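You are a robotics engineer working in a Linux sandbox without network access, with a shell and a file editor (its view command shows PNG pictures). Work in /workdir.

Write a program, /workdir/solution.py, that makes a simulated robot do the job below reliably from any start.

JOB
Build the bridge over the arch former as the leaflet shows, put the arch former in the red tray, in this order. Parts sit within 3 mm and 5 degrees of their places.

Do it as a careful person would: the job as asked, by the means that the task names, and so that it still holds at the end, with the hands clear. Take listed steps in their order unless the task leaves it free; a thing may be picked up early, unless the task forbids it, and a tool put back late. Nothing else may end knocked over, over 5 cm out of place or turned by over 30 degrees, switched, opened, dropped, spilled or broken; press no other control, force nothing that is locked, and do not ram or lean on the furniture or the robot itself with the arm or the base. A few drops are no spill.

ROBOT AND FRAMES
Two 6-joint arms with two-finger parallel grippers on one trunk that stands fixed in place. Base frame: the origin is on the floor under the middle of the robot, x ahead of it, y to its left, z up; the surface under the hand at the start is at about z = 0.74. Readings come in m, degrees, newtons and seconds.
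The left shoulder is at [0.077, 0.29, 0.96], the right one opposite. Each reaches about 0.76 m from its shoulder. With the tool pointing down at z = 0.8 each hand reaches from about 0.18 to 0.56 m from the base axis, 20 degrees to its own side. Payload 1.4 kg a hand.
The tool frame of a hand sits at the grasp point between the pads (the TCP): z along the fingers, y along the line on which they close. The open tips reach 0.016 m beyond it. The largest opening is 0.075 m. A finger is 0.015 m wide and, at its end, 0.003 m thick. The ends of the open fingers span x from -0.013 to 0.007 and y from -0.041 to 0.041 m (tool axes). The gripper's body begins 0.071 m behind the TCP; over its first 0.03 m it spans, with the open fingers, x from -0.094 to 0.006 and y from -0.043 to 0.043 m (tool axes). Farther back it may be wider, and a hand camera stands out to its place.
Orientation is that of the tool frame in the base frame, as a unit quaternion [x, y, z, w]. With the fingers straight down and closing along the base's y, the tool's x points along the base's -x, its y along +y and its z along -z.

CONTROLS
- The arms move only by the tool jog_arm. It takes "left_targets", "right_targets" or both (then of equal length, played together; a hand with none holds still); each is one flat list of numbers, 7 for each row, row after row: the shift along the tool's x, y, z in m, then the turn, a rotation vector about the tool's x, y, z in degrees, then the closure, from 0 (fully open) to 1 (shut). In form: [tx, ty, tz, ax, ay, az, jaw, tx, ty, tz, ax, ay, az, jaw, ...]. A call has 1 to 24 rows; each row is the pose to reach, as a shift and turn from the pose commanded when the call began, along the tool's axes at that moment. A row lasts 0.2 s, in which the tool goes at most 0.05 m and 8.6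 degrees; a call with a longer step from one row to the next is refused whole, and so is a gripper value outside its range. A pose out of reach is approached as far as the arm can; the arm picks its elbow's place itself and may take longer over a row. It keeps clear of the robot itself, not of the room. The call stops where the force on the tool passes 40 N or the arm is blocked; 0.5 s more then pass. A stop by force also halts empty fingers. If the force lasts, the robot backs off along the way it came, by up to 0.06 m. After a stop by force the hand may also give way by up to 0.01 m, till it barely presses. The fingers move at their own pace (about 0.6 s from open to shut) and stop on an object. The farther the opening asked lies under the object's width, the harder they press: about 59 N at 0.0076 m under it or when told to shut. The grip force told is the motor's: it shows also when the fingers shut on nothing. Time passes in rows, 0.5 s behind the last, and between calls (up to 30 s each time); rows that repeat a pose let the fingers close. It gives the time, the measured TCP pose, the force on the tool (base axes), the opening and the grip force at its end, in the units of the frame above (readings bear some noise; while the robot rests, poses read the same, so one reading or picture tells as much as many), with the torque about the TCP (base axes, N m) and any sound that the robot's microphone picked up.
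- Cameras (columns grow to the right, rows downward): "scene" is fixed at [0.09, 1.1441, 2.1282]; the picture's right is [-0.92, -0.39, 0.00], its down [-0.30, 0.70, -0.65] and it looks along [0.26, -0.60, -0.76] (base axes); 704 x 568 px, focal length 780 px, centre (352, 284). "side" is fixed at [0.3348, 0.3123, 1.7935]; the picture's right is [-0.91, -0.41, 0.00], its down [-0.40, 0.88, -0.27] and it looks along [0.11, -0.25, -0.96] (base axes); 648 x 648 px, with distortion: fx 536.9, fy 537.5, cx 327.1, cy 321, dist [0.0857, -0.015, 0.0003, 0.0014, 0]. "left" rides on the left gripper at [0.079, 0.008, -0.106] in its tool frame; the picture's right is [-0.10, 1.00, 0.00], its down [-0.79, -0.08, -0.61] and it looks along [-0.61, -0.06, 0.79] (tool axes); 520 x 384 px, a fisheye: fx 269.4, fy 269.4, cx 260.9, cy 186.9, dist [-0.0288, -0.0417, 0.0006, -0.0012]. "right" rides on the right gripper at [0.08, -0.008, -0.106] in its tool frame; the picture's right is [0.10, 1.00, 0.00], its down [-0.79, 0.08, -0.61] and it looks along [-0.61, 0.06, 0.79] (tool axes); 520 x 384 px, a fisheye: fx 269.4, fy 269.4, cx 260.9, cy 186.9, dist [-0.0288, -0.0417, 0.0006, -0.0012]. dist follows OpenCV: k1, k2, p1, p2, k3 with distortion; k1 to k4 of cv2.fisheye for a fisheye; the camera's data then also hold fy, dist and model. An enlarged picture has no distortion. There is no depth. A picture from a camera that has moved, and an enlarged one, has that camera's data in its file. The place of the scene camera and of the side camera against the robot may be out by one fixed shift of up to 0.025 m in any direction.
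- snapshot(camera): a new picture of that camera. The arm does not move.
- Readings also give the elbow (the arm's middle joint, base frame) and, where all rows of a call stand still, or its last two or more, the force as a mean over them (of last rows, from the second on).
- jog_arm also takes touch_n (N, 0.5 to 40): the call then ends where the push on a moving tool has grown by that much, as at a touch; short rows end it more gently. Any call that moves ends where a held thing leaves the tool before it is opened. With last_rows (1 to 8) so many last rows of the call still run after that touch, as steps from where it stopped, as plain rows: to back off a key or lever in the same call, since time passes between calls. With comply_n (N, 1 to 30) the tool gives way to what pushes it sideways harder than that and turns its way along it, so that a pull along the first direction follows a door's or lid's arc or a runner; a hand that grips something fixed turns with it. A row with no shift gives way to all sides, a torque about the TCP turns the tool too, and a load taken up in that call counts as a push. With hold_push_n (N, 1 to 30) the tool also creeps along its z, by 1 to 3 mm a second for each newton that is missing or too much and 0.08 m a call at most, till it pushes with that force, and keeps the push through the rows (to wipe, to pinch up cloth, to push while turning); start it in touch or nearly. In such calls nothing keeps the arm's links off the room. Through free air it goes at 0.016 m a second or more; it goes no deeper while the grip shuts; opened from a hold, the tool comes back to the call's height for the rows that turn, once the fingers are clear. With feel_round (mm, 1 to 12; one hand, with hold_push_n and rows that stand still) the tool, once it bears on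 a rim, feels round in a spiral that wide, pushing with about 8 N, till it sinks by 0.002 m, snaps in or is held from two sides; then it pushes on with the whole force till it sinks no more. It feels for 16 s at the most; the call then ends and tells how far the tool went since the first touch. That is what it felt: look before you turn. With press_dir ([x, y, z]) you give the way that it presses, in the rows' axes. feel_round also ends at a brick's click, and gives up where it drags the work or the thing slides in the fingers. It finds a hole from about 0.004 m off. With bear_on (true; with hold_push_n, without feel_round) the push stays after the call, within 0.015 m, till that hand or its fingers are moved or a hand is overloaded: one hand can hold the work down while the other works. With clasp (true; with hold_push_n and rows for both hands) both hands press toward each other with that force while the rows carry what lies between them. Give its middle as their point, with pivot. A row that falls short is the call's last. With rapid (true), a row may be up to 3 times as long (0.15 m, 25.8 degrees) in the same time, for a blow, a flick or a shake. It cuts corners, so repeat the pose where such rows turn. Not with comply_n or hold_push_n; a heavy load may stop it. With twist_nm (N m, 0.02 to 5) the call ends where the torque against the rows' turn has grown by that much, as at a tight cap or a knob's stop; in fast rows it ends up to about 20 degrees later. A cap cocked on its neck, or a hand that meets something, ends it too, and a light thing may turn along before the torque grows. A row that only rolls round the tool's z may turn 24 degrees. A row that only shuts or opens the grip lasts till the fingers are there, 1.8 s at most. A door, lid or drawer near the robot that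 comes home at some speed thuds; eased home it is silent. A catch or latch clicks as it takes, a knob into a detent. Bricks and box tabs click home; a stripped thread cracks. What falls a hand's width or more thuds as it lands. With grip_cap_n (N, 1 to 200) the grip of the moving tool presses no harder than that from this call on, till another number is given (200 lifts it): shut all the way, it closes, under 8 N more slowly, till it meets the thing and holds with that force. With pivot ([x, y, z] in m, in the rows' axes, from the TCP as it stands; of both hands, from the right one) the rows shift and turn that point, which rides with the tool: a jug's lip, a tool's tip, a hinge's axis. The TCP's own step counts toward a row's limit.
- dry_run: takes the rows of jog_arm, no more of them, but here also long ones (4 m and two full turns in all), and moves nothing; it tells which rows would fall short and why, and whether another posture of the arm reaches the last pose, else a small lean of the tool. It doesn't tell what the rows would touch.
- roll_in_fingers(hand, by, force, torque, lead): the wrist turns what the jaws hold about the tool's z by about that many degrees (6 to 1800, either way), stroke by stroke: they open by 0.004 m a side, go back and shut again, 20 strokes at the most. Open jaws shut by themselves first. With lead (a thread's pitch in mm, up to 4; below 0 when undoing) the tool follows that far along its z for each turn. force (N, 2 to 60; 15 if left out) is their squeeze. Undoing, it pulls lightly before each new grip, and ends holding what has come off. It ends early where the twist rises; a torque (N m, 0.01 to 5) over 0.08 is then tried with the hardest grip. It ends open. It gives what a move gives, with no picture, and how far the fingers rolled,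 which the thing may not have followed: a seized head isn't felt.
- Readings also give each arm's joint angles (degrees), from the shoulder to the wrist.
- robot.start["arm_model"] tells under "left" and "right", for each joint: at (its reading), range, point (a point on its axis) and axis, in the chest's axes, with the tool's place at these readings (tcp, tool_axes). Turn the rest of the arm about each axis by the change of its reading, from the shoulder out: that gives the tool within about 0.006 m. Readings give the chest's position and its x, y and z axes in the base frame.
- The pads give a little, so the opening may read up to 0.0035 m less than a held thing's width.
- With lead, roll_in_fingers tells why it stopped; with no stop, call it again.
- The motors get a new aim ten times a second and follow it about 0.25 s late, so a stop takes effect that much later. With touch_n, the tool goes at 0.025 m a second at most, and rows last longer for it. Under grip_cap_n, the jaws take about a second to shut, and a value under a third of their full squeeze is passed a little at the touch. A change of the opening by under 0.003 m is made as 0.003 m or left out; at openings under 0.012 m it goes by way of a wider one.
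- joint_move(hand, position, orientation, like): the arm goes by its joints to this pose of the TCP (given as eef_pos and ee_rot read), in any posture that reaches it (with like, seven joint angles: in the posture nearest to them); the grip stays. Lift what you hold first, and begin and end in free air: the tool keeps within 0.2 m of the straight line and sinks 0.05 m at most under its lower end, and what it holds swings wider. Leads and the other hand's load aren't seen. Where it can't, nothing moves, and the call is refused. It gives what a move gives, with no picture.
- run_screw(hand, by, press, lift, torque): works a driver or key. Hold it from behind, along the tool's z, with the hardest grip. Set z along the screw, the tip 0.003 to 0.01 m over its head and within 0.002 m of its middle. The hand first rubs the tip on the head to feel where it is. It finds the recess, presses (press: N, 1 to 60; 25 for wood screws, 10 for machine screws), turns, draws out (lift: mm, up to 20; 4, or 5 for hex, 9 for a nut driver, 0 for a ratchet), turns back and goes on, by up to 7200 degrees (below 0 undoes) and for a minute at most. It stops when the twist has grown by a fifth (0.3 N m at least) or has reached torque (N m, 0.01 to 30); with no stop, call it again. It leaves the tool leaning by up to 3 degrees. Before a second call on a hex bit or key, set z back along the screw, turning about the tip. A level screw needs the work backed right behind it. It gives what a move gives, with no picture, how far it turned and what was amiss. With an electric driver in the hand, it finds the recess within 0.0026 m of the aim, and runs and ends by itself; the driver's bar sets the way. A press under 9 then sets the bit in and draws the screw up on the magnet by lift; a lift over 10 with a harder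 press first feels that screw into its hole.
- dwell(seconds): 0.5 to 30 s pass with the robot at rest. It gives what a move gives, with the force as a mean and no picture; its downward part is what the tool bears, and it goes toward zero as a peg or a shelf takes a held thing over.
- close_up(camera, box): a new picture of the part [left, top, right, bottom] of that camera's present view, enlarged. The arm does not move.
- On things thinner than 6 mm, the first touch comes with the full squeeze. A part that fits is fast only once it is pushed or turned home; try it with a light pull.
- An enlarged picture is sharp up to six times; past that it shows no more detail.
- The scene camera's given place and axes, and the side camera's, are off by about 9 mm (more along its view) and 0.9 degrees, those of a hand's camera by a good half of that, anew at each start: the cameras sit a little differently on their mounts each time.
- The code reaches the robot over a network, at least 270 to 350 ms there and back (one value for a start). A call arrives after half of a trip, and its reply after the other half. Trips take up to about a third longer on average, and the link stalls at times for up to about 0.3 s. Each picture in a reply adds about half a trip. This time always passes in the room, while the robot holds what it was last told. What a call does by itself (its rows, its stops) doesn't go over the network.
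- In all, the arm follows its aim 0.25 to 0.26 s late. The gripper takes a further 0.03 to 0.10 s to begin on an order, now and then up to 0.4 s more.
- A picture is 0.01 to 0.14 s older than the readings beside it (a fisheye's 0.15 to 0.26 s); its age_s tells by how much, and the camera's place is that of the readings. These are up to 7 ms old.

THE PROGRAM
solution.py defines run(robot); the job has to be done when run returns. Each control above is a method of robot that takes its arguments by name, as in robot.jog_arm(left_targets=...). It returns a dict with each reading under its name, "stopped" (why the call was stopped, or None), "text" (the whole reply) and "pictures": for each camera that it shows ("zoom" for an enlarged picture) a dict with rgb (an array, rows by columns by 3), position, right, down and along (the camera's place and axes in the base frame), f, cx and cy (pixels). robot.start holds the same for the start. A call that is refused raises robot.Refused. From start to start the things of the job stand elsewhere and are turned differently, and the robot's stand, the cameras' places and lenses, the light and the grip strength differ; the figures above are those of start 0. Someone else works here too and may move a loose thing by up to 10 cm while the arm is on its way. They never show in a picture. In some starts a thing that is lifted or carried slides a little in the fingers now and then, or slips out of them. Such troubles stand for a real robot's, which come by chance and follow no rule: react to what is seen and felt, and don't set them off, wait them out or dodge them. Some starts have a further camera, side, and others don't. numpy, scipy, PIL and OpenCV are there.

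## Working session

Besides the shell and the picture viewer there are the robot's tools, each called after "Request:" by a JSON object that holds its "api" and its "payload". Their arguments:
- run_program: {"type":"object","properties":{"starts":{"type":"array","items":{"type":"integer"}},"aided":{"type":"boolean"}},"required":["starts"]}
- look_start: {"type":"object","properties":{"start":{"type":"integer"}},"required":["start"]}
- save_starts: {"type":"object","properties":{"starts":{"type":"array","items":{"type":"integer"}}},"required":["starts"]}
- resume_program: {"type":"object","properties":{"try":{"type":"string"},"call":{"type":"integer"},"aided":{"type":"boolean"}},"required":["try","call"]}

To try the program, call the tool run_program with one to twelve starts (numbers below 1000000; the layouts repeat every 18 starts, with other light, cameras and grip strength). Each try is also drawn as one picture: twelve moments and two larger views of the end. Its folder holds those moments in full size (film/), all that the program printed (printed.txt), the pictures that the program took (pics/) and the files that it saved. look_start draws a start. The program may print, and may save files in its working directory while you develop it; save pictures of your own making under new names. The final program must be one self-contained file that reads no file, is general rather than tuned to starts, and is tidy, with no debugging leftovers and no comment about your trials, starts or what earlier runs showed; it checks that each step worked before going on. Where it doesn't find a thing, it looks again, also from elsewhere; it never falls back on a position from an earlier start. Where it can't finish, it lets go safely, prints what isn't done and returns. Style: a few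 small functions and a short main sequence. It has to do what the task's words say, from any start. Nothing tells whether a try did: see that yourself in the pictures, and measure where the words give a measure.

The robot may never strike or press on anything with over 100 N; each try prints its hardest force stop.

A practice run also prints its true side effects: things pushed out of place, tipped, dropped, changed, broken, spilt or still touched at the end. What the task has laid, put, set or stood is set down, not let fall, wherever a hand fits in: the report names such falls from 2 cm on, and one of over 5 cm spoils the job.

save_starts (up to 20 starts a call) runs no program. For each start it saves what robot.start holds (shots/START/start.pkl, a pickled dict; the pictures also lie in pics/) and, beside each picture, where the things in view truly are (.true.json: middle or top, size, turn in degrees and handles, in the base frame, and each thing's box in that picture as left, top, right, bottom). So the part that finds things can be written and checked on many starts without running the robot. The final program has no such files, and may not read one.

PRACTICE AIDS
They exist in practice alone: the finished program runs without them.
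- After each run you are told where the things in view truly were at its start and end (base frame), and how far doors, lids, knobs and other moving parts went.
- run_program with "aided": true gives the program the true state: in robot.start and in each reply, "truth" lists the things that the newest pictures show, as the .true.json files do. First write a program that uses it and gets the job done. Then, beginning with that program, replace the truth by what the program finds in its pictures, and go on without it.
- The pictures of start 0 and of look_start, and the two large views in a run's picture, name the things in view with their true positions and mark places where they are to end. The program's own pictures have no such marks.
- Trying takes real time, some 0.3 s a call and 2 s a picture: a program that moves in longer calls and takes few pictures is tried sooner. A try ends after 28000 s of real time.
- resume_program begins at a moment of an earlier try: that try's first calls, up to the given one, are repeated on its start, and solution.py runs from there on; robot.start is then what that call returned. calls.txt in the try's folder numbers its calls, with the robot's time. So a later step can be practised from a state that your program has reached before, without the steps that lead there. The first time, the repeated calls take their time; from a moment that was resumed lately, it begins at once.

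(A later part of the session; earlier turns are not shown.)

```bash
cd /workdir; grep -v '#[0-9]* \(bridge\|held\)' runs/030_start109/log.txt | sed 's/ y-\?[0-9]* t[0-9]*//g' | cut -c1-260
```

```text
[466] STEP 3
[466] MOVE left former w22 twist 0 from [535.74  24.64] to [468.84  24.2  756.  ] last=True tilt 0 lean d36 [-83.02   0.    22.77] real 0 cpu 1 sim 0
[469]    #1 lying former 0.72 213 [ 0.55 -0.54 -0.97  0.1  -0.34 -0.2 ]
[471]    #2 lying former 0.62 234 [ 0.42  0.26  0.67 -0.12  0.27  0.17]
[474] DRAW [ 2.48  0.88 -0.66  0.31 -0.56  0.11] [ 0.66 -0.08  0.02]
[474] TRUTH f0(-1,1.0,-0.3) a1(0,0.5,0.2) a2(0,-0.5,0.2) s3(-1,-0.1,0.8) s4(0,1.1,0.8) s5(0,-0.2,-0.3) s6(-1,0.2,0.7) s7(1,0.7,-0.6) s8(0,0.3,-0.6) k9(-1,0.0,0.2) p10(1,0.6,0.4) p11(0,0.4,0.4) d12(1,1.0,-0.1) l13(1,1.0,0.0)
[476] DRAW [ 2.08  0.83 -0.49  0.23 -0.97 -0.02] [ 2.75 -1.31  0.05]
[476] TRUTH f0(-1,1.0,-0.3) a1(0,0.5,0.2) a2(0,-0.5,0.2) s3(-1,-0.1,0.8) s4(0,1.1,0.8) s5(0,-0.2,-0.3) s6(-1,0.2,0.7) s7(1,0.7,-0.6) s8(0,0.3,-0.6) k9(-1,0.0,0.2) p10(1,0.6,0.4) p11(0,0.4,0.4) d12(1,1.0,-0.1) l13(1,1.0,0.0)
[478] DRAW [-4.18  1.73  0.12 -0.19 -1.16 -0.45] [ 2.4  -0.61  0.51]
[478] TRUTH f0(-7,2.0,-0.3) a1(0,0.5,0.2) a2(0,-0.5,0.2) s3(-1,-0.1,0.8) s4(0,1.1,0.8) s5(0,0.8,-0.3) s6(-1,1.2,0.7) s7(1,0.7,-0.6) s8(-1,0.3,0.4) k9(-1,0.0,0.2) p10(1,0.6,0.4) p11(0,0.4,0.4) d12(1,1.0,-0.1) l13(1,1.0,0.0)
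[480] DRAW [-5.79  1.05  0.11 -0.29 -0.46  0.08] [ 3.18 -0.04  0.01]
[480] TRUTH f0(-8,1.0,-0.3) a1(0,0.5,0.2) a2(0,-0.5,0.2) s3(-1,-0.1,0.8) s4(0,1.1,0.8) s5(0,-0.2,-0.3) s6(-1,1.2,0.7) s7(1,0.7,-0.6) s8(-1,0.3,0.4) k9(-2,0.0,0.2) p10(1,0.6,0.4) p11(0,0.4,0.4) d12(1,1.0,-0.1) l13(1,1.0,0.0)
[482] DRAW [-8.42  0.53  0.03 -0.11 -0.81  0.46] [ 3.31 -0.71  0.23]
[482] TRUTH f0(-10,0.0,-0.3) a1(0,0.5,0.2) a2(0,-0.5,0.2) s3(-1,-0.1,0.8) s4(0,1.1,0.8) s5(0,-0.2,-0.3) s6(-1,0.2,0.7) s7(1,0.7,-0.6) s8(-1,0.3,0.4) k9(-2,0.0,0.2) p10(1,0.6,0.4) p11(0,0.4,0.4) d12(1,1.0,-0.1) l13(1,1.0,0.0)
[484] DRAW [-11.49   0.74  -0.09  -0.07  -0.93   0.5 ] [ 3.57 -0.74  0.27]
[484] TRUTH f0(-14,0.0,-0.3) a1(0,0.5,0.2) a2(0,-0.5,0.2) s3(-1,-0.1,0.8) s4(0,1.1,0.8) s5(0,-0.2,-0.3) s6(-1,0.2,0.7) s7(1,0.7,-0.6) s8(-1,0.3,-0.6) k9(-2,0.0,0.2) p10(1,0.6,0.4) p11(0,0.4,0.4) d12(1,1.0,-0.1) l13(1,1.0,0.0)
[486] DRAW [-15.06   1.11  -0.25  -0.03  -0.83   0.24] [ 4.49  0.25 -0.1 ]
[486] TRUTH f0(-18,1.0,-0.3) a1(0,0.5,0.2) a2(0,-0.5,0.2) s3(-1,-0.1,0.8) s4(0,1.1,0.8) s5(0,-0.2,-0.3) s6(-1,0.2,0.7) s7(1,0.7,-0.6) s8(-1,0.3,-0.6) k9(-2,0.0,0.2) p10(1,0.6,0.4) p11(0,0.4,0.4) d12(1,1.0,-0.1) l13(1,1.0,0.0)
[488] DRAW [-20.79   0.26  -0.01  -0.12  -1.09   0.35] [ 3.39 -0.53  0.34]
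[488] TRUTH f0(-24,-1.0,-0.3) a1(0,0.5,0.2) a2(0,-0.5,0.2) s3(-1,-0.1,0.8) s4(0,1.1,0.8) s5(0,-0.2,-0.3) s6(-1,0.2,0.7) s7(1,0.7,-0.6) s8(-1,0.3,-0.6) k9(-2,0.0,0.2) p10(1,0.6,0.4) p11(0,0.4,0.4) d12(1,1.0,-0.1) l13(1,1.0,0.0)
[490] DRAW [-24.78  -0.26  -0.3    0.06  -1.01   0.12] [ 3.28 -0.76  0.15]
[490] TRUTH f0(-28,-1.0,-0.3) a1(0,0.5,0.2) a2(0,-0.5,0.2) s3(-1,-0.1,0.8) s4(0,1.1,0.8) s5(0,-0.2,0.7) s6(-1,0.2,0.7) s7(0,-0.3,0.4) s8(-1,0.3,-0.6) k9(-3,0.0,0.2) p10(1,0.6,0.4) p11(0,0.4,0.4) d12(1,1.0,-0.1) l13(1,1.0,0.0)
[492] DRAW [-29.72  -0.32  -0.26  -0.18  -1.    -0.25] [ 3.48 -0.84  0.33]
[492] TRUTH a1(0,0.5,0.2) a2(0,-0.5,0.2) s3(-1,-0.1,0.8) s4(0,1.1,0.8) s5(0,-0.2,0.7) s6(-1,0.2,-0.3) s7(0,-0.3,0.4) s8(-2,0.3,-0.6) k9(-3,0.0,0.2) p10(0,0.6,0.4) p11(0,0.4,0.4) d12(1,1.0,-0.1) l13(1,1.0,0.0)
[494] DRAW [-36.57  -0.16  -0.15   0.08  -1.     0.03] [ 2.92 -1.06  0.7 ]
[494] TRUTH a1(0,0.5,0.2) a2(0,-0.5,0.2) s3(-1,-0.1,0.8) s4(0,1.1,0.8) s5(-1,-0.2,0.7) s6(-1,0.2,-0.3) s7(-1,-0.3,0.4) s8(-3,0.3,-0.6) k9(-4,0.0,0.2) p10(0,0.6,0.4) p11(0,0.4,0.4) d12(1,1.0,-0.1) l13(1,1.0,0.0)
[496] DRAW [-43.96   0.51  -0.26   0.21  -1.23  -0.12] [ 2.64 -0.67  0.1 ]
[496] TRUTH a1(0,0.5,0.2) a2(0,-0.5,0.2) s3(-1,-0.1,0.8) s4(0,1.1,0.8) s5(-1,-0.2,0.7) s6(-1,0.2,-0.3) s7(-1,-0.3,-0.6) s8(-3,0.3,-0.6) k9(-4,0.0,0.2) p10(0,0.6,0.4) p11(0,0.4,0.4) d12(1,1.0,-0.1) l13(1,1.0,0.0)
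[499] LAG [-0.12  0.48 -2.41  0.19  0.19 -0.06] 14 [ 48.  21. 120.   8. 118.  43.]
[500]    #27 lying former 0.73 283 [ 0.3   0.88 -0.73 -0.11  0.29 -0.03]
[500] STEP 4
[503]    #29 built abutment 0.75 102 [ 0.78  0.53 -0.17 -0.22  0.1   0.07]
[503] SITS abut1 [ 0.81  0.4  -0.18 -0.22  0.1   0.08] 0.75 102 True
[504]    #30 built keystone 0.70 132 [-2.54 -0.17  0.74 -0.55  0.85 -0.27]
[504] SITS keys9 [-3.72 -0.04  0.68 -0.55  0.85 -0.26] 0.7 132 True
[505]    #31 built stone 0.69 139 [ 0.81  0.35 -0.49  0.01  0.4  -0.15]
[505] SITS ston6 [ 0.42  0.29 -0.59  0.01  0.4  -0.15] 0.69 139 True
[506]    #32 built stone 0.76 132 [-1.24 -0.01 -0.04 -0.21  0.6  -0.09]
[506] SITS ston8 [-1.92  0.01 -0.13 -0.21  0.6  -0.09] 0.76 132 True
[507]    #33 built stone 0.70 94 [ 2.09  1.28 -0.82 -0.19 -0.85  0.14]
[507] SITS ston4 [ 2.23  1.22 -0.95 -0.19 -0.85  0.15] 0.7 94 True
[507] TRUTH a1(0,0.5,0.2) a2(0,-0.5,0.2) s3(-1,-0.1,0.8) s4(0,1.1,0.8) s5(-1,-0.2,0.7) s6(-1,0.2,-0.3) s7(-1,-0.3,-0.6) s8(-3,0.3,-0.6) k9(-4,0.0,0.2) p10(0,0.6,0.4) p11(0,0.4,0.4) d12(1,1.0,-0.1) l13(1,1.0,0.0)
[509]    #35 built deck 0.77 568 [ 0.92 -0.05  0.03  0.22 -0.15  0.16]
[509] SITS deck12 [ 0.91 -0.07  0.03  0.22 -0.15  0.16] 0.77 568 True
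[510]    #36 built pier 0.86 102 [ 1.18  0.91 -0.39  0.31 -0.08 -0.26]
[510] SITS pier10 [ 1.14  0.36 -0.58  0.31 -0.08 -0.26] 0.86 102 True
[510]    #37 built lamp 0.56 60 [0.83 0.06 0.12 0.01 0.05 0.  ]
[510] SITS lamp13 [ 0.83  0.06 -0.58  0.01  0.05  0.  ] 0.56 60 True
[510] TRUTH a1(0,0.5,0.2) a2(0,-0.5,0.2) s3(-1,-0.1,0.8) s4(0,1.1,0.8) s5(-1,-0.2,0.7) s6(-1,0.2,-0.3) s7(-1,-0.3,-0.6) s8(-3,0.3,-0.6) k9(-4,0.0,0.2) p10(0,0.6,0.4) p11(0,0.4,0.4) d12(1,1.0,-0.1) l13(1,1.0,0.0)
[511] LAG [ 1.93  2.11  0.19  0.3   0.06 -0.21] 18 [-47.  17.  79.  79.  91.  -6.]
[512] LAG [-2.44  1.94  0.19 -0.11  0.14  0.15] 19 [ 41.  41.  61.  54. 108.  25.]
[514]    #39 built abutment 0.61 127 [-0.5   0.12  0.97 -0.65 -0.39  0.48]
[514] SITS abut2 [-0.63  0.54  0.97 -0.64 -0.39  0.48] 0.61 127 True
[515]    #40 built keystone 0.68 138 [-0.28  0.37  0.41 -0.01  0.57  0.39]
[515] SITS keys9 [-3.87  0.37  0.41 -0.01  0.57  0.39] 0.68 138 True
[516]    #41 built stone 0.73 133 [-1.05  0.15  0.1  -0.09  0.49  0.31]
[516] SITS ston7 [-0.08  0.2   0.01 -0.1   0.49  0.31] 0.73 133 True
[517]    #42 built stone 0.80 123 [ 0.39 -0.39 -0.47  0.51 -0.53  0.69]
[517] SITS ston3 [ 0.49 -0.38 -0.63  0.52 -0.52  0.69] 0.8 123 True
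[518]    #43 built stone 0.72 158 [ 0.67  0.05 -0.05  0.22  0.26  0.78]
[518] SITS ston5 [ 0.86  0.07 -0.16  0.22  0.26  0.78] 0.72 158 True
[518] TRUTH a1(0,0.5,0.2) a2(0,-0.5,0.2) s3(-1,-0.1,0.8) s4(0,1.1,0.8) s5(-1,-0.2,0.7) s6(-1,0.2,-0.3) s7(-1,-0.3,-0.6) s8(-3,0.3,-0.6) k9(-4,0.0,0.2) p10(0,0.6,0.4) p11(0,0.4,0.4) d12(1,1.0,-0.1) l13(1,1.0,0.0)
[520] restless [ 0.73 -0.15  0.55  0.02 -0.06  0.  ]
[521]    #45 built deck 0.87 578 [ 0.36  0.28 -0.1   0.02 -0.19  0.03]
[521] SITS deck12 [ 0.35  0.28 -0.1   0.02 -0.19  0.03] 0.87 578 True
[522]    #46 built pier 0.92 91 [ 0.64 -0.12  0.    0.33 -0.31 -0.22]
[522] SITS pier11 [ 0.49  0.12 -0.2   0.33 -0.3  -0.22] 0.92 91 True
[523]    #47 built lamp 0.58 170 [-0.36 -0.24  0.17 -0.3   0.08  0.01]
[523] SITS lamp13 [-0.35 -0.2   0.17 -0.3   0.08  0.  ] 0.58 170 True
[523] TRUTH a1(0,0.5,0.2) a2(0,-0.5,0.2) s3(-1,-0.1,0.8) s4(0,1.1,0.8) s5(-1,-0.2,0.7) s6(-1,0.2,-0.3) s7(-1,-0.3,-0.6) s8(-3,0.3,-0.6) k9(-4,0.0,0.2) p10(0,0.6,0.4) p11(0,0.4,0.4) d12(1,1.0,-0.1) l13(1,1.0,0.0)
[525] LAG [ 0.39 -1.05  2.71 -0.16 -0.   -0.26] 20 [ 36.  33.  77.  40. 108.  34.]
[526]    #49 built keystone 0.62 65 [ 0.19 -0.03  0.06  0.02  0.04  0.04]
[526] SITS keys9 [-3.67 -0.03  0.06  0.02  0.03  0.04] 0.62 65 True
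[526] TRUTH a1(0,0.5,0.2) a2(0,-0.5,0.2) s3(-1,-0.1,0.8) s4(0,1.1,0.8) s5(-1,-0.2,0.7) s6(-1,0.2,-0.3) s7(-1,-0.3,-0.6) s8(-3,0.3,-0.6) k9(-4,0.0,0.2) p10(0,0.6,0.4) p11(0,0.4,0.4) d12(1,1.0,-0.1) l13(1,1.0,0.0)
[526] PUSH keys9 [-3.67  0.    0.    0.    0.    0.  ] [1. 0. 0.] left 50 -90 2.0
[530] restless [-0.5   0.37 -0.58  0.06  0.01 -0.03]
[532]   settle [-0.71 -0.    0.  ]
[533]   settle [ 0.39 -0.    0.  ]
[535] LAG [ 0.64 -2.11  0.31  0.04 -0.25 -0.18] 12 [ 50.  29. 113.  -5. 127. -50.]
[538]    #53 built keystone 0.72 137 [ 2.28  0.48  0.18 -0.13  0.17 -0.23]
[538] SITS keys9 [-1.34  0.5   0.18 -0.13  0.17 -0.23] 0.72 137 True
[539]    #54 built stone 0.60 132 [ 1.11 -0.92 -0.52 -0.91 -0.44 -0.82]
[539] SITS ston7 [ 0.88 -0.72 -0.47 -0.91 -0.44 -0.82] 0.6 132 True
[539]    #55 built stone 0.73 65 [-0.04  0.2  -0.   -0.08  0.07  0.01]
[539] SITS ston8 [-1.95  0.22 -0.01 -0.08  0.07  0.01] 0.73 65 True
[539] TRUTH a1(0,0.5,0.2) a2(0,-0.5,0.2) s3(-1,-1.1,0.8) s4(0,1.1,0.8) s5(0,-0.2,0.7) s6(-1,0.2,-0.3) s7(0,-0.3,-0.6) s8(-2,0.3,-0.6) k9(-1,0.0,-0.8) p10(1,0.6,0.4) p11(0,0.4,0.4) d12(1,1.0,-0.1) l13(1,1.0,0.0)
[541]    #57 built stone 0.70 69 [ 0.49  0.71 -0.85 -0.76 -0.78  0.57]
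[541] SITS ston4 [ 2.5   0.8  -1.   -0.76 -0.78  0.57] 0.7 69 True
[541] TRUTH a1(0,0.5,0.2) a2(0,-0.5,0.2) s3(-1,-1.1,0.8) s4(0,1.1,0.8) s5(0,-0.2,0.7) s6(-1,0.2,-0.3) s7(0,-0.3,-0.6) s8(-2,0.3,-0.6) k9(-1,0.0,-0.8) p10(1,0.6,0.4) p11(0,0.4,0.4) d12(1,1.0,-0.1) l13(1,1.0,0.0)
[543]    #59 built stone 0.73 69 [ 0.22  0.8  -0.85 -0.71 -0.78  0.6 ]
[543] SITS ston4 [ 2.5   0.89 -0.98 -0.71 -0.78  0.6 ] 0.73 69 True
[543] TRUTH a1(0,0.5,0.2) a2(0,-0.5,0.2) s3(-1,-1.1,0.8) s4(0,1.1,0.8) s5(0,-0.2,0.7) s6(-1,0.2,-0.3) s7(0,-0.3,-0.6) s8(-2,0.3,-0.6) k9(-1,0.0,-0.8) p10(1,0.6,0.4) p11(0,0.4,0.4) d12(1,1.0,-0.1) l13(1,1.0,0.0)
[545]    #61 built stone 0.77 69 [ 0.14  0.87 -0.9  -0.65 -0.72  0.58]
[545] SITS ston4 [ 2.43  0.95 -1.02 -0.64 -0.72  0.59] 0.77 69 True
[545] TRUTH a1(0,0.5,0.2) a2(0,-0.5,0.2) s3(-1,-1.1,0.8) s4(0,1.1,0.8) s5(0,-0.2,0.7) s6(-1,0.2,-0.3) s7(0,-0.3,-0.6) s8(-2,0.3,-0.6) k9(-1,0.0,-0.8) p10(1,0.6,0.4) p11(0,0.4,0.4) d12(1,1.0,-0.1) l13(1,1.0,0.0)
[547]    #63 built stone 0.75 69 [ 0.21  0.86 -0.87 -0.69 -0.75  0.6 ]
[547] SITS ston4 [ 2.43  0.94 -1.   -0.68 -0.75  0.6 ] 0.75 69 True
[547] TRUTH a1(0,0.5,0.2) a2(0,-0.5,0.2) s3(-1,-1.1,0.8) s4(0,1.1,0.8) s5(0,-0.2,0.7) s6(-1,0.2,-0.3) s7(0,-0.3,-0.6) s8(-2,0.3,-0.6) k9(-1,0.0,-0.8) p10(1,0.6,0.4) p11(0,0.4,0.4) d12(1,1.0,-0.1) l13(1,1.0,0.0)
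[549]    #65 built stone 0.76 70 [ 0.07  1.21 -0.67 -0.5  -0.67  0.7 ]
[549] SITS ston4 [ 2.28  1.27 -0.76 -0.5  -0.67  0.7 ] 0.76 70 True
[549] TRUTH a1(0,0.5,0.2) a2(0,-0.5,0.2) s3(-1,-1.1,0.8) s4(0,1.1,0.8) s5(0,-0.2,0.7) s6(-1,0.2,-0.3) s7(0,-0.3,-0.6) s8(-2,0.3,-0.6) k9(-1,0.0,-0.8) p10(1,0.6,0.4) p11(0,0.4,0.4) d12(1,1.0,-0.1) l13(1,1.0,0.0)
[551]    #67 built stone 0.68 72 [-0.14 -0.11  0.   -0.01 -0.07  0.17]
[551] SITS ston8 [-2.11 -0.11  0.   -0.01 -0.07  0.17] 0.68 72 True
[551] TRUTH a1(0,0.5,0.2) a2(0,-0.5,0.2) s3(-1,-1.1,0.8) s4(0,1.1,0.8) s5(0,-0.2,0.7) s6(-1,0.2,-0.3) s7(0,-0.3,-0.6) s8(-2,0.3,-0.6) k9(-1,0.0,-0.8) p10(1,0.6,0.4) p11(0,0.4,0.4) d12(1,1.0,-0.1) l13(1,1.0,0.0)
[551] PUSH ston8 [-2.11  0.    0.    0.    0.    0.  ] [1. 0. 0.] right 40 90 2.5
[554] LAG [-0.77 -0.17  3.63  0.01  0.22 -0.01] 26 [ 54.  54.  62.  38. 120. -40.]
[555] restless [ 0.4   0.93  0.93  0.07 -0.16  0.07]
[558] restless [ 0.16  1.02  0.91  0.   -0.15  0.01]
[560]   settle [-0.86  0.   -0.  ]
[561]   settle [-0.56  0.   -0.  ]
[565] restless [ 0.25  0.78  1.03  0.01 -0.07 -0.02]
[566]    #71 built stone 0.70 64 [ 0.5  -0.3  -0.07  0.01 -0.13  0.27]
[566] SITS ston8 [-1.66 -0.3  -0.07  0.01 -0.13  0.28] 0.7 64 True
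[566]    #72 built keystone 0.71 65 [-0.04  0.04  0.12 -0.03  0.14  0.22]
[566] SITS keys9 [-1.35  0.05  0.12 -0.03  0.14  0.22] 0.71 65 True
[567]    #73 built stone 0.62 147 [ 0.01  0.61  0.01  0.06 -1.16  0.63]
[567] SITS ston6 [ 0.14  0.6   0.01  0.06 -1.16  0.64] 0.62 147 True
[567] TRUTH a1(0,0.5,0.2) a2(0,-0.5,0.2) s3(-1,-1.1,0.8) s4(0,2.1,0.8) s5(0,-0.2,0.7) s6(-1,0.2,-0.3) s7(0,-0.3,-0.6) s8(-1,0.3,-0.6) k9(-1,0.0,-0.8) p10(1,0.6,0.4) p11(0,0.4,0.4) d12(1,1.0,-0.1) l13(1,1.0,0.0)
[571]    #75 built stone 0.68 72 [-0.03 -0.14  0.03  0.02 -0.06  0.16]
[571] SITS ston8 [-1.71 -0.14  0.04  0.02 -0.06  0.16] 0.68 72 True
[571] TRUTH a1(0,0.5,0.2) a2(0,-0.5,0.2) s3(-1,-1.1,0.8) s4(0,2.1,0.8) s5(0,-0.2,0.7) s6(-1,0.2,-0.3) s7(0,-0.3,-0.6) s8(-1,0.3,-0.6) k9(-1,0.0,-0.8) p10(1,0.6,0.4) p11(0,0.4,0.4) d12(1,1.0,-0.1) l13(1,1.0,0.0)
[571] PUSH ston8 [-1.71  0.    0.    0.    0.    0.  ] [1. 0. 0.] right 40 90 2.5
[572] LAG [-0.5   1.58 -2.64 -0.11 -0.15 -0.07] 20 [-47.  17.  79.  79.  91.  -6.]
[574] LAG [ 2.91  0.5   1.13  0.17  0.05 -0.58] 26 [ 54.  54.  61.  38. 120. -40.]
[575] restless [ 0.48  0.76  0.75  0.03 -0.06  0.  ]
[578] restless [ 0.37  0.79  0.35  0.02 -0.05  0.02]
[580]   settle [-0.22  0.   -0.  ]
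[581] LAG [-0.15 -0.99 -2.34 -0.33  0.27  0.35] 8 [ 52.  60.  57.  36. 119. -42.]
[584] restless [ 0.23  0.74  0.73  0.02 -0.14  0.07]
[585]    #79 built stone 0.66 63 [ 0.19 -0.34 -0.13  0.04 -0.2   0.31]
[585] SITS ston8 [-1.58 -0.35 -0.12  0.04 -0.2   0.31] 0.66 63 True
[585]    #80 built keystone 0.69 65 [ 0.04 -0.24  0.06  0.05 -0.01  0.42]
[585] SITS keys9 [-1.31 -0.25  0.06  0.05 -0.01  0.42] 0.69 65 True
[586]    #81 built stone 0.58 144 [ 0.4   0.61 -0.1   0.07 -1.24  0.79]
[586] SITS ston6 [ 0.21  0.6  -0.09  0.08 -1.24  0.79] 0.58 144 True
[586] TRUTH a1(0,0.5,0.2) a2(0,-0.5,0.2) s3(-1,-1.1,0.8) s4(0,2.1,0.8) s5(0,-0.2,0.7) s6(0,0.2,-0.3) s7(0,-0.3,-0.6) s8(-1,0.3,-0.6) k9(0,0.0,-1.8) p10(1,0.6,0.4) p11(0,0.4,0.4) d12(1,1.0,-0.1) l13(1,1.0,0.0)
[590]    #83 built stone 0.66 72 [ 0.06 -0.12  0.03  0.06 -0.1   0.15]
[590] SITS ston8 [-1.55 -0.14  0.04  0.06 -0.1   0.15] 0.66 72 True
[590] TRUTH a1(0,0.5,0.2) a2(0,-0.5,0.2) s3(-1,-1.1,0.8) s4(0,2.1,0.8) s5(0,-0.2,0.7) s6(0,0.2,-0.3) s7(0,-0.3,-0.6) s8(-1,0.3,-0.6) k9(0,0.0,-1.8) p10(1,0.6,0.4) p11(0,0.4,0.4) d12(1,1.0,-0.1) l13(1,1.0,0.0)
[590] PUSH ston8 [-1.55  0.    0.    0.    0.    0.  ] [1. 0. 0.] right 40 90 2.5
[594] restless [ 0.84  1.46  0.8   0.09 -0.11  0.01]
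[597] restless [ 0.63  0.9   0.86  0.05 -0.02 -0.01]
[599]   settle [0.01 0.   0.  ]
[603] restless [ 0.15  1.12  0.99  0.05 -0.04  0.01]
[604]    #87 built stone 0.72 61 [ 0.09 -0.31 -0.11  0.02 -0.14  0.3 ]
[604] SITS ston8 [-1.52 -0.32 -0.1   0.02 -0.14  0.3 ] 0.72 61 True
[605]    #88 built keystone 0.77 110 [-1.74 -0.69  2.46  0.71  0.24  0.86]
[605] SITS keys9 [-3.   -0.84  2.46  0.7   0.24  0.86] 0.77 110 False
[606]    #89 built stone 0.62 185 [ 1.75  3.85 -3.33  0.34 -1.23  1.95]
[606] SITS ston6 [ 1.49  3.77 -3.3   0.34 -1.23  1.95] 0.62 185 False
[606] TRUTH a1(0,0.5,0.2) a2(0,-0.5,0.2) s3(-1,-1.1,0.8) s4(0,2.1,0.8) s5(0,-0.2,0.7) s6(0,0.2,-0.3) s7(0,-0.3,-0.6) s8(-1,0.3,-0.6) k9(0,0.0,-1.8) p10(1,0.6,0.4) p11(0,0.4,0.4) d12(1,1.0,-0.1) l13(1,1.0,0.0)
[610]    #91 built stone 0.62 77 [ 0.25  0.07  0.02 -0.07 -0.01  0.13]
[610] SITS ston6 [ 0.23  0.08  0.01 -0.07 -0.01  0.13] 0.62 77 True
[610] TRUTH a1(0,0.5,0.2) a2(0,-0.5,0.2) s3(-1,-1.1,0.8) s4(0,2.1,0.8) s5(0,-0.2,0.7) s6(0,0.2,-0.3) s7(0,-0.3,-0.6) s8(-1,0.3,-0.6) k9(0,0.0,-1.8) p10(1,0.6,0.4) p11(0,0.4,0.4) d12(1,1.0,-0.1) l13(1,1.0,0.0)
[613]    #93 built keystone 0.66 132 [-1.12  0.37  0.2  -0.2   0.25  0.09]
[613] SITS keys9 [-1.07  0.41  0.2  -0.2   0.25  0.09] 0.66 132 True
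< truncated lines 157-356 >
...0.2,0.7) s6(0,0.2,-0.3) s7(0,-0.3,-0.6) s8(-1,0.3,-0.6) k9(0,0.0,-1.8) p10(1,0.6,0.4) p11(0,0.4,0.4) d12(1,1.0,-0.1) l13(1,1.0,0.0)
[795]    #187 built deck 0.87 556 [ 0.29  0.31 -0.01  0.04 -0.32  0.03]
[795] SITS deck12 [ 0.26  0.3  -0.    0.04 -0.32  0.03] 0.87 556 True
[796]    #188 built pier 0.77 154 [ 0.32  0.38  0.    0.35 -0.11 -0.12]
[796] SITS pier11 [ 0.26  0.21  0.    0.35 -0.11 -0.12] 0.77 154 True
[796]    #189 built lamp 0.63 96 [ 0.15  0.05  0.01  0.01  0.01 -0.  ]
[796] SITS lamp13 [ 0.16  0.05  0.01  0.01  0.01 -0.  ] 0.63 96 True
[796] TRUTH a1(0,0.5,0.2) a2(0,-0.5,0.2) s3(-1,-1.1,0.8) s4(0,2.1,0.8) s5(0,-0.2,0.7) s6(0,0.2,-0.3) s7(0,-0.3,-0.6) s8(-1,0.3,-0.6) k9(0,0.0,-1.8) p10(1,0.6,0.4) p11(0,0.4,0.4) d12(1,1.0,-0.1) l13(1,1.0,0.0)
[800] LAG [-0.39 -1.49  2.06 -0.05  0.1  -0.1 ] 9 [21. 19. 91. 51. 96. 22.]
[807] LAG [-0.79 -1.32  2.39  0.15  0.26  0.  ] 16 [41. 16. 93. 68. 92. 44.]
[810] restless [ 0.27 -0.17  0.76  0.02 -0.13  0.02]
[816]    #190 found 0.69 tray 0.56 194 [ 1.68 -0.31 -0.18 -0.02  0.22 -1.58]
[816]    #191 found 0.76 former 0.72 107 [ 1.85 -2.13 -1.79  0.14 -0.39  0.52]
[816] MOVE right former w22 twist 0 from [464.68  26.07] to [ 560.2  -307.8   743.77] last=True tilt 0 lean d24 real 1137 cpu 141 sim 1803
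[818]    #192 lying former 0.76 298 [ 0.69 -0.1   0.92  0.14 -0.32 -0.29]
[820] restless [ 0.11  0.16  0.79 -0.02 -0.03  0.  ]
[821]    #193 lying former 0.85 121 [-0.57  0.53  0.98  0.04 -0.11 -0.35]
[821] TROUBLE no grasp takes the former there
[822] LAG [ 4.15  4.32 -0.93  0.98 -0.98  0.13] 11 [-47.  19.  69.  87.  91.  -6.]
[823] LAG [ 2.08  2.16 -0.46  0.49 -0.49  0.06] 1 [-47.  19.  69.  86.  91.  -6.]
[824] LAG [ 0.38 -0.15 -2.84 -0.11  0.17  0.09] 11 [ 47.  46.  74.  42. 107.  48.]
[827] LAG [-4.99 -4.43  5.36 -0.75  0.96  0.21] 19 [ 31.  27.  81.  45. 104.  15.]
[829]    #195 built abutment 0.72 115 [ 1.38  0.49 -1.18 -0.63 -0.01  0.38]
[829] SITS abut1 [ 1.38  0.71 -1.18 -0.63 -0.02  0.38] 0.72 115 True
[830]    #196 built keystone 0.71 63 [-0.58  0.45 -0.09 -0.07 -0.01 -0.24]
[830] SITS keys9 [-0.58  0.47 -0.09 -0.07 -0.01 -0.24] 0.71 63 True
[831]    #197 built stone 0.68 144 [ 0.02  0.56 -0.04 -0.11 -0.24  0.45]
[831] SITS ston6 [ 0.16  0.58 -0.05 -0.11 -0.24  0.46] 0.68 144 True
[832]    #198 built stone 0.77 128 [-0.1   0.22  0.02 -0.07  0.03  0.03]
[832] SITS ston8 [-1.11  0.23  0.02 -0.07  0.03  0.03] 0.77 128 True
[833]    #199 built stone 0.76 95 [ 0.01  1.71 -0.98 -0.31 -1.25  0.64]
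[833] SITS ston4 [ 2.44  1.75 -1.04 -0.3  -1.25  0.64] 0.76 95 True
[833] TRUTH a1(0,0.5,0.2) a2(0,-0.5,0.2) s3(-1,-1.1,0.8) s4(0,2.1,0.8) s5(0,-0.2,0.7) s6(0,0.2,-0.3) s7(0,-0.3,-0.6) s8(-1,0.3,-0.6) k9(0,0.0,-1.8) p10(1,0.6,0.4) p11(0,0.4,0.4) d12(1,1.0,-0.1) l13(1,1.0,0.0)
[834] LAG [-1.59 -2.03  2.56 -0.56  0.72  0.26] 6 [ 31.  27.  81.  45. 104.  15.]
[835]    #201 built deck 0.76 547 [ 0.24 -0.09 -0.02  0.14 -0.25  0.14]
[835] SITS deck12 [ 0.22 -0.1  -0.02  0.14 -0.25  0.14] 0.76 547 True
[836]    #202 built pier 0.73 146 [ 0.67  0.32 -0.01  0.1   0.05 -0.35]
[836] SITS pier10 [ 0.7   0.27 -0.01  0.11  0.05 -0.35] 0.73 146 True
[836]    #203 built lamp 0.52 96 [ 0.25  0.21 -0.05 -0.04  0.    0.  ]
[836] SITS lamp13 [ 0.25  0.22 -0.05 -0.04  0.    0.  ] 0.52 96 True
[836] TRUTH a1(0,0.5,0.2) a2(0,-0.5,0.2) s3(-1,-1.1,0.8) s4(0,2.1,0.8) s5(0,-0.2,0.7) s6(0,0.2,-0.3) s7(0,-0.3,-0.6) s8(-1,0.3,-0.6) k9(0,0.0,-1.8) p10(1,0.6,0.4) p11(0,0.4,0.4) d12(1,1.0,-0.1) l13(1,1.0,0.0)
[840]    #205 built abutment 0.67 123 [ 1.22 -0.29 -0.33 -0.61 -0.83  0.11]
[840] SITS abut2 [ 0.94 -0.08 -0.33 -0.61 -0.83  0.11] 0.67 123 True
[841]    #206 built keystone 0.66 94 [-1.06  0.84  1.1   0.88 -0.01  1.32]
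[841] SITS keys9 [-1.64  0.65  1.1   0.89 -0.01  1.32] 0.66 94 True
[842]    #207 built stone 0.77 121 [-0.01  0.29  0.07 -0.26 -0.25 -0.05]
[842] SITS ston7 [ 0.74  0.35  0.09 -0.26 -0.25 -0.05] 0.77 121 True
[842]    #208 built stone 0.67 63 [-0.06 -0.66  0.02  0.01  0.01  0.02]
[842] SITS ston3 [ 0.34 -0.66  0.02  0.01  0.01  0.02] 0.67 63 True
[843]    #209 built stone 0.73 156 [ 0.05 -0.1   0.04 -0.07 -0.08 -0.26]
[843] SITS ston5 [ 1.24 -0.09  0.05 -0.07 -0.08 -0.26] 0.73 156 True
[843] TRUTH a1(0,0.5,0.2) a2(0,-0.5,0.2) s3(-1,-1.1,0.8) s4(0,2.1,0.8) s5(0,-0.2,0.7) s6(0,0.2,-0.3) s7(0,-0.3,-0.6) s8(-1,0.3,-0.6) k9(0,0.0,-1.8) p10(1,0.6,0.4) p11(0,0.4,0.4) d12(1,1.0,-0.1) l13(1,1.0,0.0)
[845] restless [ 0.48  0.28  0.79  0.02 -0.01 -0.09]
[846]    #211 built deck 0.87 562 [ 0.27  0.29  0.01  0.03 -0.32  0.03]
[846] SITS deck12 [ 0.25  0.29  0.01  0.03 -0.32  0.03] 0.87 562 True
[847]    #212 built pier 0.90 113 [ 0.37  0.45 -0.63  0.26 -0.73 -0.16]
[847] SITS pier11 [ 0.02  0.33 -0.63  0.26 -0.73 -0.16] 0.9 113 True
[847]    #213 built lamp 0.66 96 [ 0.09  0.09  0.03 -0.01  0.02 -0.  ]
[847] SITS lamp13 [ 0.09  0.09  0.03 -0.01  0.02 -0.  ] 0.66 96 True
[847] TRUTH a1(0,0.5,0.2) a2(0,-0.5,0.2) s3(-1,-1.1,0.8) s4(0,2.1,0.8) s5(0,-0.2,0.7) s6(0,0.2,-0.3) s7(0,-0.3,-0.6) s8(-1,0.3,-0.6) k9(0,0.0,-1.8) p10(1,0.6,0.4) p11(0,0.4,0.4) d12(1,1.0,-0.1) l13(1,1.0,0.0)
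[851] LAG [ 0.01 -1.06  2.77 -0.17 -0.05 -0.03] 9 [20. 19. 91. 51. 96. 22.]
[858] LAG [-2.09  1.28  0.78  0.15  0.12  0.25] 16 [41. 16. 93. 68. 92. 44.]
[860] LAG [-0.32  0.23  3.15  0.44 -0.15 -0.42] 9 [31. 35. 67. 65. 97. 34.]
[866]    #214 found 0.70 tray 0.57 283 [ 2.92 -0.59 -0.23 -0.02  0.28 -2.18]
[866]    #215 found 0.76 former 0.74 107 [ 1.95  0.54 -1.21 -0.65 -0.47 -0.23]
[866] MOVE right former w22 twist 0 from [464.78  21.74] to [ 561.54 -308.22  743.7 ] last=True tilt 0 lean d24 real 1303 cpu 165 sim 1914
[868] restless [ 0.57 -0.1   0.75 -0.01 -0.15  0.02]
[869]    #216 lying former 0.74 342 [ 0.34  4.41  0.35  0.69 -0.2   0.62]
[871] restless [ 0.25 -0.14  0.88  0.02 -0.03  0.03]
[872]    #217 lying former 0.85 124 [-1.59  1.34  0.57  0.02 -0.07 -0.18]
[872] TROUBLE no grasp takes the former there
[873] LAG [ 3.4   3.65  0.27  0.98 -0.98  0.13] 11 [-47.  19.  69.  87.  91.  -6.]
[875] LAG [ 0.65  0.31 -2.32 -0.04  0.14  0.08] 11 [ 47.  46.  73.  43. 107.  48.]
[878] LAG [-5.72 -2.72  3.4  -0.54  0.82 -0.23] 19 [ 31.  27.  81.  45. 104.  15.]
[880]    #219 built abutment 0.73 116 [ 1.38  0.45 -1.04 -0.57 -0.1   0.42]
[880] SITS abut1 [ 1.34  0.65 -1.04 -0.57 -0.1   0.42] 0.73 116 True
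[881]    #220 built keystone 0.69 76 [ 0.78  0.34  0.02 -0.03  0.09 -0.11]
[881] SITS keys9 [-0.83  0.35  0.02 -0.03  0.09 -0.11] 0.69 76 True
[882]    #221 built stone 0.70 147 [ 0.16  0.48 -0.02 -0.08 -0.3   0.65]
[882] SITS ston6 [ 0.18  0.49 -0.03 -0.08 -0.3   0.65] 0.7 147 True
[883]    #222 built stone 0.79 129 [-0.02  0.1   0.08 -0.01  0.02  0.04]
[883] SITS ston8 [-1.13  0.1   0.08 -0.01  0.02  0.04] 0.79 129 True
[884]    #223 built stone 0.75 99 [ 0.38  1.51 -0.95 -0.27 -1.23  0.68]
[884] SITS ston4 [ 2.53  1.55 -1.   -0.27 -1.23  0.68] 0.75 99 True
[884] TRUTH a1(0,0.5,0.2) a2(0,-0.5,0.2) s3(-1,-1.1,0.8) s4(0,2.1,0.8) s5(0,-0.2,0.7) s6(0,0.2,-0.3) s7(0,-0.3,-0.6) s8(-1,0.3,-0.6) k9(0,0.0,-1.8) p10(1,0.6,0.4) p11(0,0.4,0.4) d12(1,1.0,-0.1) l13(1,1.0,0.0)
[885] LAG [-2.57 -2.42  1.41 -0.38  0.53  0.07] 6 [ 31.  27.  81.  45. 104.  15.]
[886]    #225 built deck 0.77 546 [ 0.24 -0.08  0.02  0.15 -0.29  0.15]
[886] SITS deck12 [ 0.22 -0.09  0.02  0.15 -0.29  0.15] 0.77 546 True
[887]    #226 built pier 0.71 148 [ 0.19  0.23 -0.26  0.1   0.04 -0.21]
[887] SITS pier10 [ 0.2   0.19 -0.26  0.1   0.04 -0.21] 0.71 148 True
[887]    #227 built lamp 0.56 96 [ 0.24  0.21 -0.06 -0.06  0.    0.  ]
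[887] SITS lamp13 [ 0.24  0.22 -0.06 -0.06  0.    0.  ] 0.56 96 True
[887] TRUTH a1(0,0.5,0.2) a2(0,-0.5,0.2) s3(-1,-1.1,0.8) s4(0,2.1,0.8) s5(0,-0.2,0.7) s6(0,0.2,-0.3) s7(0,-0.3,-0.6) s8(-1,0.3,-0.6) k9(0,0.0,-1.8) p10(1,0.6,0.4) p11(0,0.4,0.4) d12(1,1.0,-0.1) l13(1,1.0,0.0)
[891]    #229 built abutment 0.68 124 [ 1.35 -0.22 -0.43 -0.46 -0.89  0.2 ]
[891] SITS abut2 [ 1.04 -0.06 -0.44 -0.46 -0.89  0.21] 0.68 124 True
[892]    #230 built keystone 0.77 119 [-2.42 -0.18  2.92  1.24 -0.26  1.58]
[892] SITS keys9 [-3.29 -0.45  2.92  1.25 -0.26  1.58] 0.77 119 False
[893]    #231 built stone 0.76 114 [ 0.11  0.07  0.04 -0.19 -0.3  -0.04]
[893] SITS ston7 [ 0.79  0.11  0.05 -0.19 -0.3  -0.04] 0.76 114 True
[893]    #232 built stone 0.67 63 [ 0.06 -0.61  0.03  0.    0.01  0.03]
[893] SITS ston3 [ 0.4  -0.61  0.03  0.    0.01  0.03] 0.67 63 True
[894]    #233 built stone 0.73 157 [ 0.14 -0.21 -0.03 -0.09 -0.17 -0.23]
[894] SITS ston5 [ 1.31 -0.19 -0.02 -0.09 -0.17 -0.23] 0.73 157 True
[894] TRUTH a1(0,0.5,0.2) a2(0,-0.5,0.2) s3(-1,-1.1,0.8) s4(0,2.1,0.8) s5(0,-0.2,0.7) s6(0,0.2,-0.3) s7(0,-0.3,-0.6) s8(-1,0.3,-0.6) k9(0,0.0,-1.8) p10(1,0.6,0.4) p11(0,0.4,0.4) d12(1,1.0,-0.1) l13(1,1.0,0.0)
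[896]    #235 built deck 0.87 560 [ 0.24  0.31  0.04  0.05 -0.33  0.03]
[896] SITS deck12 [ 0.22  0.31  0.05  0.05 -0.33  0.03] 0.87 560 True
[897]    #236 built pier 0.92 126 [ 0.88  0.32 -0.7   0.16 -1.31 -0.16]
[897] SITS pier11 [ 0.25  0.25 -0.7   0.16 -1.31 -0.16] 0.92 126 True
[897]    #237 built lamp 0.65 96 [ 0.1   0.08  0.02 -0.02  0.02 -0.  ]
[897] SITS lamp13 [ 0.1   0.09  0.02 -0.02  0.02 -0.  ] 0.65 96 True
[897] TRUTH a1(0,0.5,0.2) a2(0,-0.5,0.2) s3(-1,-1.1,0.8) s4(0,2.1,0.8) s5(0,-0.2,0.7) s6(0,0.2,-0.3) s7(0,-0.3,-0.6) s8(-1,0.3,-0.6) k9(0,0.0,-1.8) p10(1,0.6,0.4) p11(0,0.4,0.4) d12(1,1.0,-0.1) l13(1,1.0,0.0)
[905] LAG [ 2.46 -0.79  0.75 -0.01 -0.22  0.1 ] 9 [-27.   6. 104.  66.  91. -25.]
[916]    #238 found 0.69 tray 0.57 195 [ 2.15 -0.4  -0.07 -0.02  0.19 -1.59]
[916]    #239 found 0.76 former 0.72 107 [ 1.68 -2.07 -1.68  0.19 -0.4   0.45]
[916] MOVE right former w22 twist 0 from [464.51  26.13] to [ 560.67 -307.89  743.88] last=True tilt 0 lean d24 real 1484 cpu 190 sim 2028
[918]    #240 lying former 0.77 298 [ 0.78 -0.09  1.02  0.1  -0.36 -0.23]
[920] restless [ 0.43 -0.09  0.69  0.04 -0.13 -0.07]
[921]    #241 lying former 0.85 122 [-0.29  0.22  0.9   0.04 -0.12 -0.38]
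[921] TROUBLE no grasp takes the former there
[922] LAG [ 4.63  5.5  -0.53  1.28 -1.11  0.13] 11 [-47.  19.  69.  87.  91.  -6.]
[923] LAG [ 2.32  2.75 -0.26  0.64 -0.56  0.07] 1 [-47.  19.  69.  86.  91.  -6.]
[926] LAG [-2.49  1.15 -0.76 -0.1  -0.45 -0.3 ] 23 [-38.  14.  84.  83.  89.   5.]
[927] LAG [-7.43 -5.78  5.18 -1.25  1.07 -0.04] 19 [ 31.  27.  81.  45. 104.  15.]
[929]    #243 built abutment 0.69 114 [ 1.39  0.43 -1.25 -0.72  0.05  0.32]
[929] SITS abut1 [ 1.4   0.68 -1.25 -0.72  0.05  0.33] 0.69 114 True
[930]    #244 built keystone 0.67 59 [-0.65  0.53 -0.11 -0.09 -0.02 -0.26]
[930] SITS keys9 [-0.66  0.55 -0.1  -0.09 -0.02 -0.26] 0.67 59 True
[931]    #245 built stone 0.69 145 [ 0.16  0.59 -0.08 -0.18 -0.35  0.57]
[931] SITS ston6 [ 0.2   0.62 -0.1  -0.18 -0.35  0.57] 0.69 145 True
[932]    #246 built stone 0.79 128 [ 0.01  0.2   0.03 -0.   -0.01  0.03]
[932] SITS ston8 [-1.12  0.2   0.03 -0.   -0.01  0.03] 0.79 128 True
[933]    #247 built stone 0.76 96 [ 0.4   1.66 -0.99 -0.31 -1.34  0.67]
[933] SITS ston4 [ 2.63  1.7  -1.05 -0.3  -1.34  0.67] 0.76 96 True
[933] TRUTH a1(0,0.5,0.2) a2(0,-0.5,0.2) s3(-1,-1.1,0.8) s4(0,2.1,0.8) s5(0,-0.2,0.7) s6(0,0.2,-0.3) s7(0,-0.3,-0.6) s8(-1,0.3,-0.6) k9(0,0.0,-1.8) p10(1,0.6,0.4) p11(0,0.4,0.4) d12(1,1.0,-0.1) l13(1,1.0,0.0)
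[934] LAG [-3.33 -3.1   3.28 -0.57  0.66  0.06] 6 [ 31.  27.  81.  45. 104.  15.]
[935]    #249 built deck 0.76 549 [ 0.25 -0.08  0.    0.16 -0.3   0.15]
[935] SITS deck12 [ 0.22 -0.09  0.    0.16 -0.3   0.15] 0.76 549 True
[936]    #250 built pier 0.73 145 [ 0.16  0.29 -0.25  0.12  0.01 -0.18]
[936] SITS pier10 [ 0.17  0.23 -0.25  0.12  0.01 -0.18] 0.73 145 True
[936]    #251 built lamp 0.57 96 [ 0.27  0.28 -0.06 -0.07  0.02  0.  ]
[936] SITS lamp13 [ 0.27  0.29 -0.06 -0.07  0.02  0.  ] 0.57 96 True
[936] TRUTH a1(0,0.5,0.2) a2(0,-0.5,0.2) s3(-1,-1.1,0.8) s4(0,2.1,0.8) s5(0,-0.2,0.7) s6(0,0.2,-0.3) s7(0,-0.3,-0.6) s8(-1,0.3,-0.6) k9(0,0.0,-1.8) p10(1,0.6,0.4) p11(0,0.4,0.4) d12(1,1.0,-0.1) l13(1,1.0,0.0)
[940]    #253 built abutment 0.69 116 [ 1.49 -0.18 -0.48 -0.48 -0.88  0.25]
[940] SITS abut2 [ 1.18 -0.02 -0.49 -0.48 -0.88  0.26] 0.69 116 True
[941]    #254 built keystone 0.78 132 [-3.13 -0.41  3.03  0.89  0.53  1.28]
[941] SITS keys9 [-3.66 -0.59  3.04  0.89  0.53  1.27] 0.78 132 False
[942]    #255 built stone 0.73 108 [ 0.13  0.23  0.07 -0.23 -0.21 -0.07]
[942] SITS ston7 [ 0.86  0.28  0.09 -0.23 -0.21 -0.07] 0.73 108 True
[942]    #256 built stone 0.61 63 [ 0.03 -0.47  0.02 -0.02 -0.02  0.06]
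[942] SITS ston3 [ 0.44 -0.47  0.03 -0.02 -0.01  0.06] 0.61 63 True
[943]    #257 built stone 0.72 157 [ 0.09 -0.23  0.01 -0.04 -0.11 -0.23]
[943] SITS ston5 [ 1.36 -0.22  0.01 -0.04 -0.11 -0.23] 0.72 157 True
[943] TRUTH a1(0,0.5,0.2) a2(0,-0.5,0.2) s3(-1,-1.1,0.8) s4(0,2.1,0.8) s5(0,-0.2,0.7) s6(0,0.2,-0.3) s7(0,-0.3,-0.6) s8(-1,0.3,-0.6) k9(0,0.0,-1.8) p10(1,0.6,0.4) p11(0,0.4,0.4) d12(1,1.0,-0.1) l13(1,1.0,0.0)
[945]    #259 built deck 0.87 554 [ 0.24  0.34  0.04  0.07 -0.33  0.06]
[945] SITS deck12 [ 0.22  0.33  0.04  0.07 -0.33  0.06] 0.87 554 True
[946]    #260 built pier 0.79 157 [ 0.21  0.5   0.    0.36 -0.1  -0.08]
[946] SITS pier11 [ 0.16  0.32  0.    0.36 -0.1  -0.08] 0.79 157 True
[946]    #261 built lamp 0.64 96 [ 0.09  0.11  0.02 -0.    0.02 -0.  ]
[946] SITS lamp13 [ 0.09  0.11  0.02 -0.    0.02 -0.  ] 0.64 96 True
[946] TRUTH a1(0,0.5,0.2) a2(0,-0.5,0.2) s3(-1,-1.1,0.8) s4(0,2.1,0.8) s5(0,-0.2,0.7) s6(0,0.2,-0.3) s7(0,-0.3,-0.6) s8(-1,0.3,-0.6) k9(0,0.0,-1.8) p10(1,0.6,0.4) p11(0,0.4,0.4) d12(1,1.0,-0.1) l13(1,1.0,0.0)
[947] LAG [-2.48  0.91  1.66 -0.11  0.17 -0.07] 19 [-38.  14.  84.  83.  89.   5.]
[949] restless [-0.73  0.09 -0.34  0.04  0.02  0.09]
[951] LAG [-1.5  -2.67  2.23 -0.34  0.21 -0.15] 9 [21. 19. 91. 51. 96. 22.]
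[958] LAG [ 1.8  -1.92  2.25  0.03 -0.02 -0.03] 16 [41. 16. 93. 68. 92. 44.]
[960] LAG [ 0.97  2.25  1.46  0.17 -0.06 -0.15] 9 [31. 35. 67. 65. 97. 34.]
[966] LAG [ 1.42 -0.09 -2.24 -0.26  0.1   0.4 ] 11 [-38.  14.  84.  83.  89.   5.]
[966]    #262 found 0.70 tray 0.58 200 [-4.1  -3.7  -0.46  0.04  0.12 -1.25]
[966]    #263 found 0.76 former 0.74 106 [ 2.86 -0.12 -1.39 -0.49 -0.46 -0.24]
[966] MOVE right former w22 twist 0 from [465.7   21.08] to [ 561.82 -327.11  743.5 ] last=True tilt 0 lean d24 real 1668 cpu 215 sim 2140
[967] LAG [-0.55  0.75  3.54  0.27  0.06  0.24] 21 [ 47.  46.  74.  44. 107.  48.]
[968]    #264 lying former 0.76 341 [-0.29  4.6   0.72  0.64 -0.3   0.49]
[970]    #265 lying former 0.86 124 [-0.98  0.9   0.56  0.03 -0.1  -0.36]
[970] TROUBLE no grasp takes the former there
[971] LAG [ 3.26  4.07 -1.13  0.94 -0.88  0.24] 11 [-47.  19.  69.  87.  91.  -6.]
[972] LAG [ 1.73  2.03 -0.56  0.47 -0.44  0.12] 1 [-47.  19.  69.  86.  91.  -6.]
[975] END ['keys9', 'ston4'] real 1720 cpu 225
[976] TRUTH a1(0,0.5,0.2) a2(0,-0.5,0.2) s3(-1,-1.1,0.8) s4(0,2.1,0.8) s5(0,-0.2,0.7) s6(0,0.2,-0.3) s7(0,-0.3,-0.6) s8(-1,0.3,-0.6) k9(0,0.0,-1.8) p10(1,0.6,0.4) p11(0,0.4,0.4) d12(1,1.0,-0.1) l13(1,1.0,0.0)
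```

```bash
cd /workdir; cat x_pull.py; for r in 026 027 028; do echo == $r; grep -v '#' runs/${r}_start109/log.txt | sed 's/ y-\?[0-9]* t[0-9]*//g; s/ a1.* s5/ s5/; s/ p10.*//' | cut -c1-170 | head -24; done
```

```text
import sys;sys.path.insert(0,'/workdir')
import exp
from exp import *
def xs(cell,arm,tag):
    v=arm.look(apply(cell.plate.T,box((-60,0),(-90,90),(0,90))*MM))
    P=shift(PL[START%18][0]-5,PL[START%18][1],756);o=[]
    for t in exp.spy.truth:
        if 'centre' in t and KIND.get(t['name']) in('stone','keystone','former'):
            c=(np.array(t['centre'])-P[:3,3])*1000;o.append((c[1] if 'former' not in t['name'] else -999,f"{c[0]+32.3*('former' in t['name']):.0f}/{c[2]:.0f}"+(f"(y{c[1]:.0f} t{t['tilt']:.1f} w{t['yaw']:.1f})" if 'former' in t['name'] else '')))
    print(tag,*[x for _,x in sorted(o)],'lag',between(arm.aim,arm.read),'w',round(arm.width,1))
def pull(cell,cap=5,dz=0,pitch=0,steps=(3,6,10,15,20,26,32,45,60),pace=2,dy=0,fast=0):
    former,tray=cell.of_kind('former')[0],cell.of_kind('tray')[0]
    inside = turn(Z, np.arange(0, 360, 10)) @ shift(16, 0, 4)
    spare = (np.array([91, 76]) - abs(apply(inside, former.shape.body.corners)[..., :2]).max(1) / MM).min(1)
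    move = plan(cell, [former], tray.T @ inside[spare > 4], 0.4 * np.clip(10 - spare[spare > 4], 0, None))
    arm=move.arm;print(describe(move),move.grasp[:3,3]*1000)
    arm.opening = move.opening
    travel(cell, arm, backed(move.tool, 50))
    for distance in (16, 0):
        find_again(cell, arm, former)
        arm.move(backed(move.tool, distance), pace=8 if distance else 4)
    arm.grip(0,touching=True,grip_cap_n=cap)
    xs(cell,arm,'shut');print('force',exp.spy.last.get(arm.name+'_grasp_force'))
    start=arm.true_pose(arm.aim,arm.errors)
    for x,dy,dz,fast in steps:
        T=shift(-x,dy,dz)@start
        if fast:arm.play(np.repeat(frames(arm.side,arm.joints(T))[-1][None],3,0),arm.opening,touching=True,rapid=True)
        else:arm.move(T,pace=pace,touching=True)
        xs(cell,arm,f'{x} {dy} {dz} {fast}')
def run(robot):
    R=json.load(open('/workdir/resume.json'))[str(START)]
    cell=restored(robot,'/workdir/runs/'+R['snap'])
    try:pull(cell,**R['args'])
    except (Exception,Done):print(traceback.format_exc())
== 026
[468] restless [ 0.47 -0.03  0.73  0.03 -0.04 -0.  ]
[477] restless [ 0.4  -0.37  0.66  0.09 -0.06  0.05]
[488] restless [ 0.13 -0.11  0.92  0.01 -0.09 -0.06]
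[493] restless [ 0.44 -0.02  0.76  0.04 -0.   -0.03]
[496] restless [ 0.66 -0.19  0.6  -0.02 -0.02  0.02]
== 027
[468] restless [ 0.28 -0.23  0.74 -0.09 -0.02 -0.02]
[476] restless [ 0.59 -0.03  0.58  0.   -0.05 -0.04]
== 028
[468] restless [ 0.33 -0.22  0.74 -0.03 -0.06  0.04]
[474] restless [ 0.34 -0.18  0.76 -0.03 -0.06 -0.09]
[477] restless [ 0.2  -0.39  0.77 -0.03 -0.11 -0.02]
[480] restless [ 0.46 -0.39  0.6   0.01 -0.03 -0.04]
[485] restless [ 0.24 -0.49  0.75 -0.03 -0.12 -0.07]
[490] restless [ 0.32 -0.1   0.79  0.    0.02 -0.05]
[495] restless [ 0.19 -0.17  0.98 -0.06 -0.07 -0.06]
[498] restless [ 0.28 -0.22  0.9   0.02 -0.06  0.09]
[505] restless [ 0.56 -0.04  0.63 -0.02 -0.11 -0.06]
```

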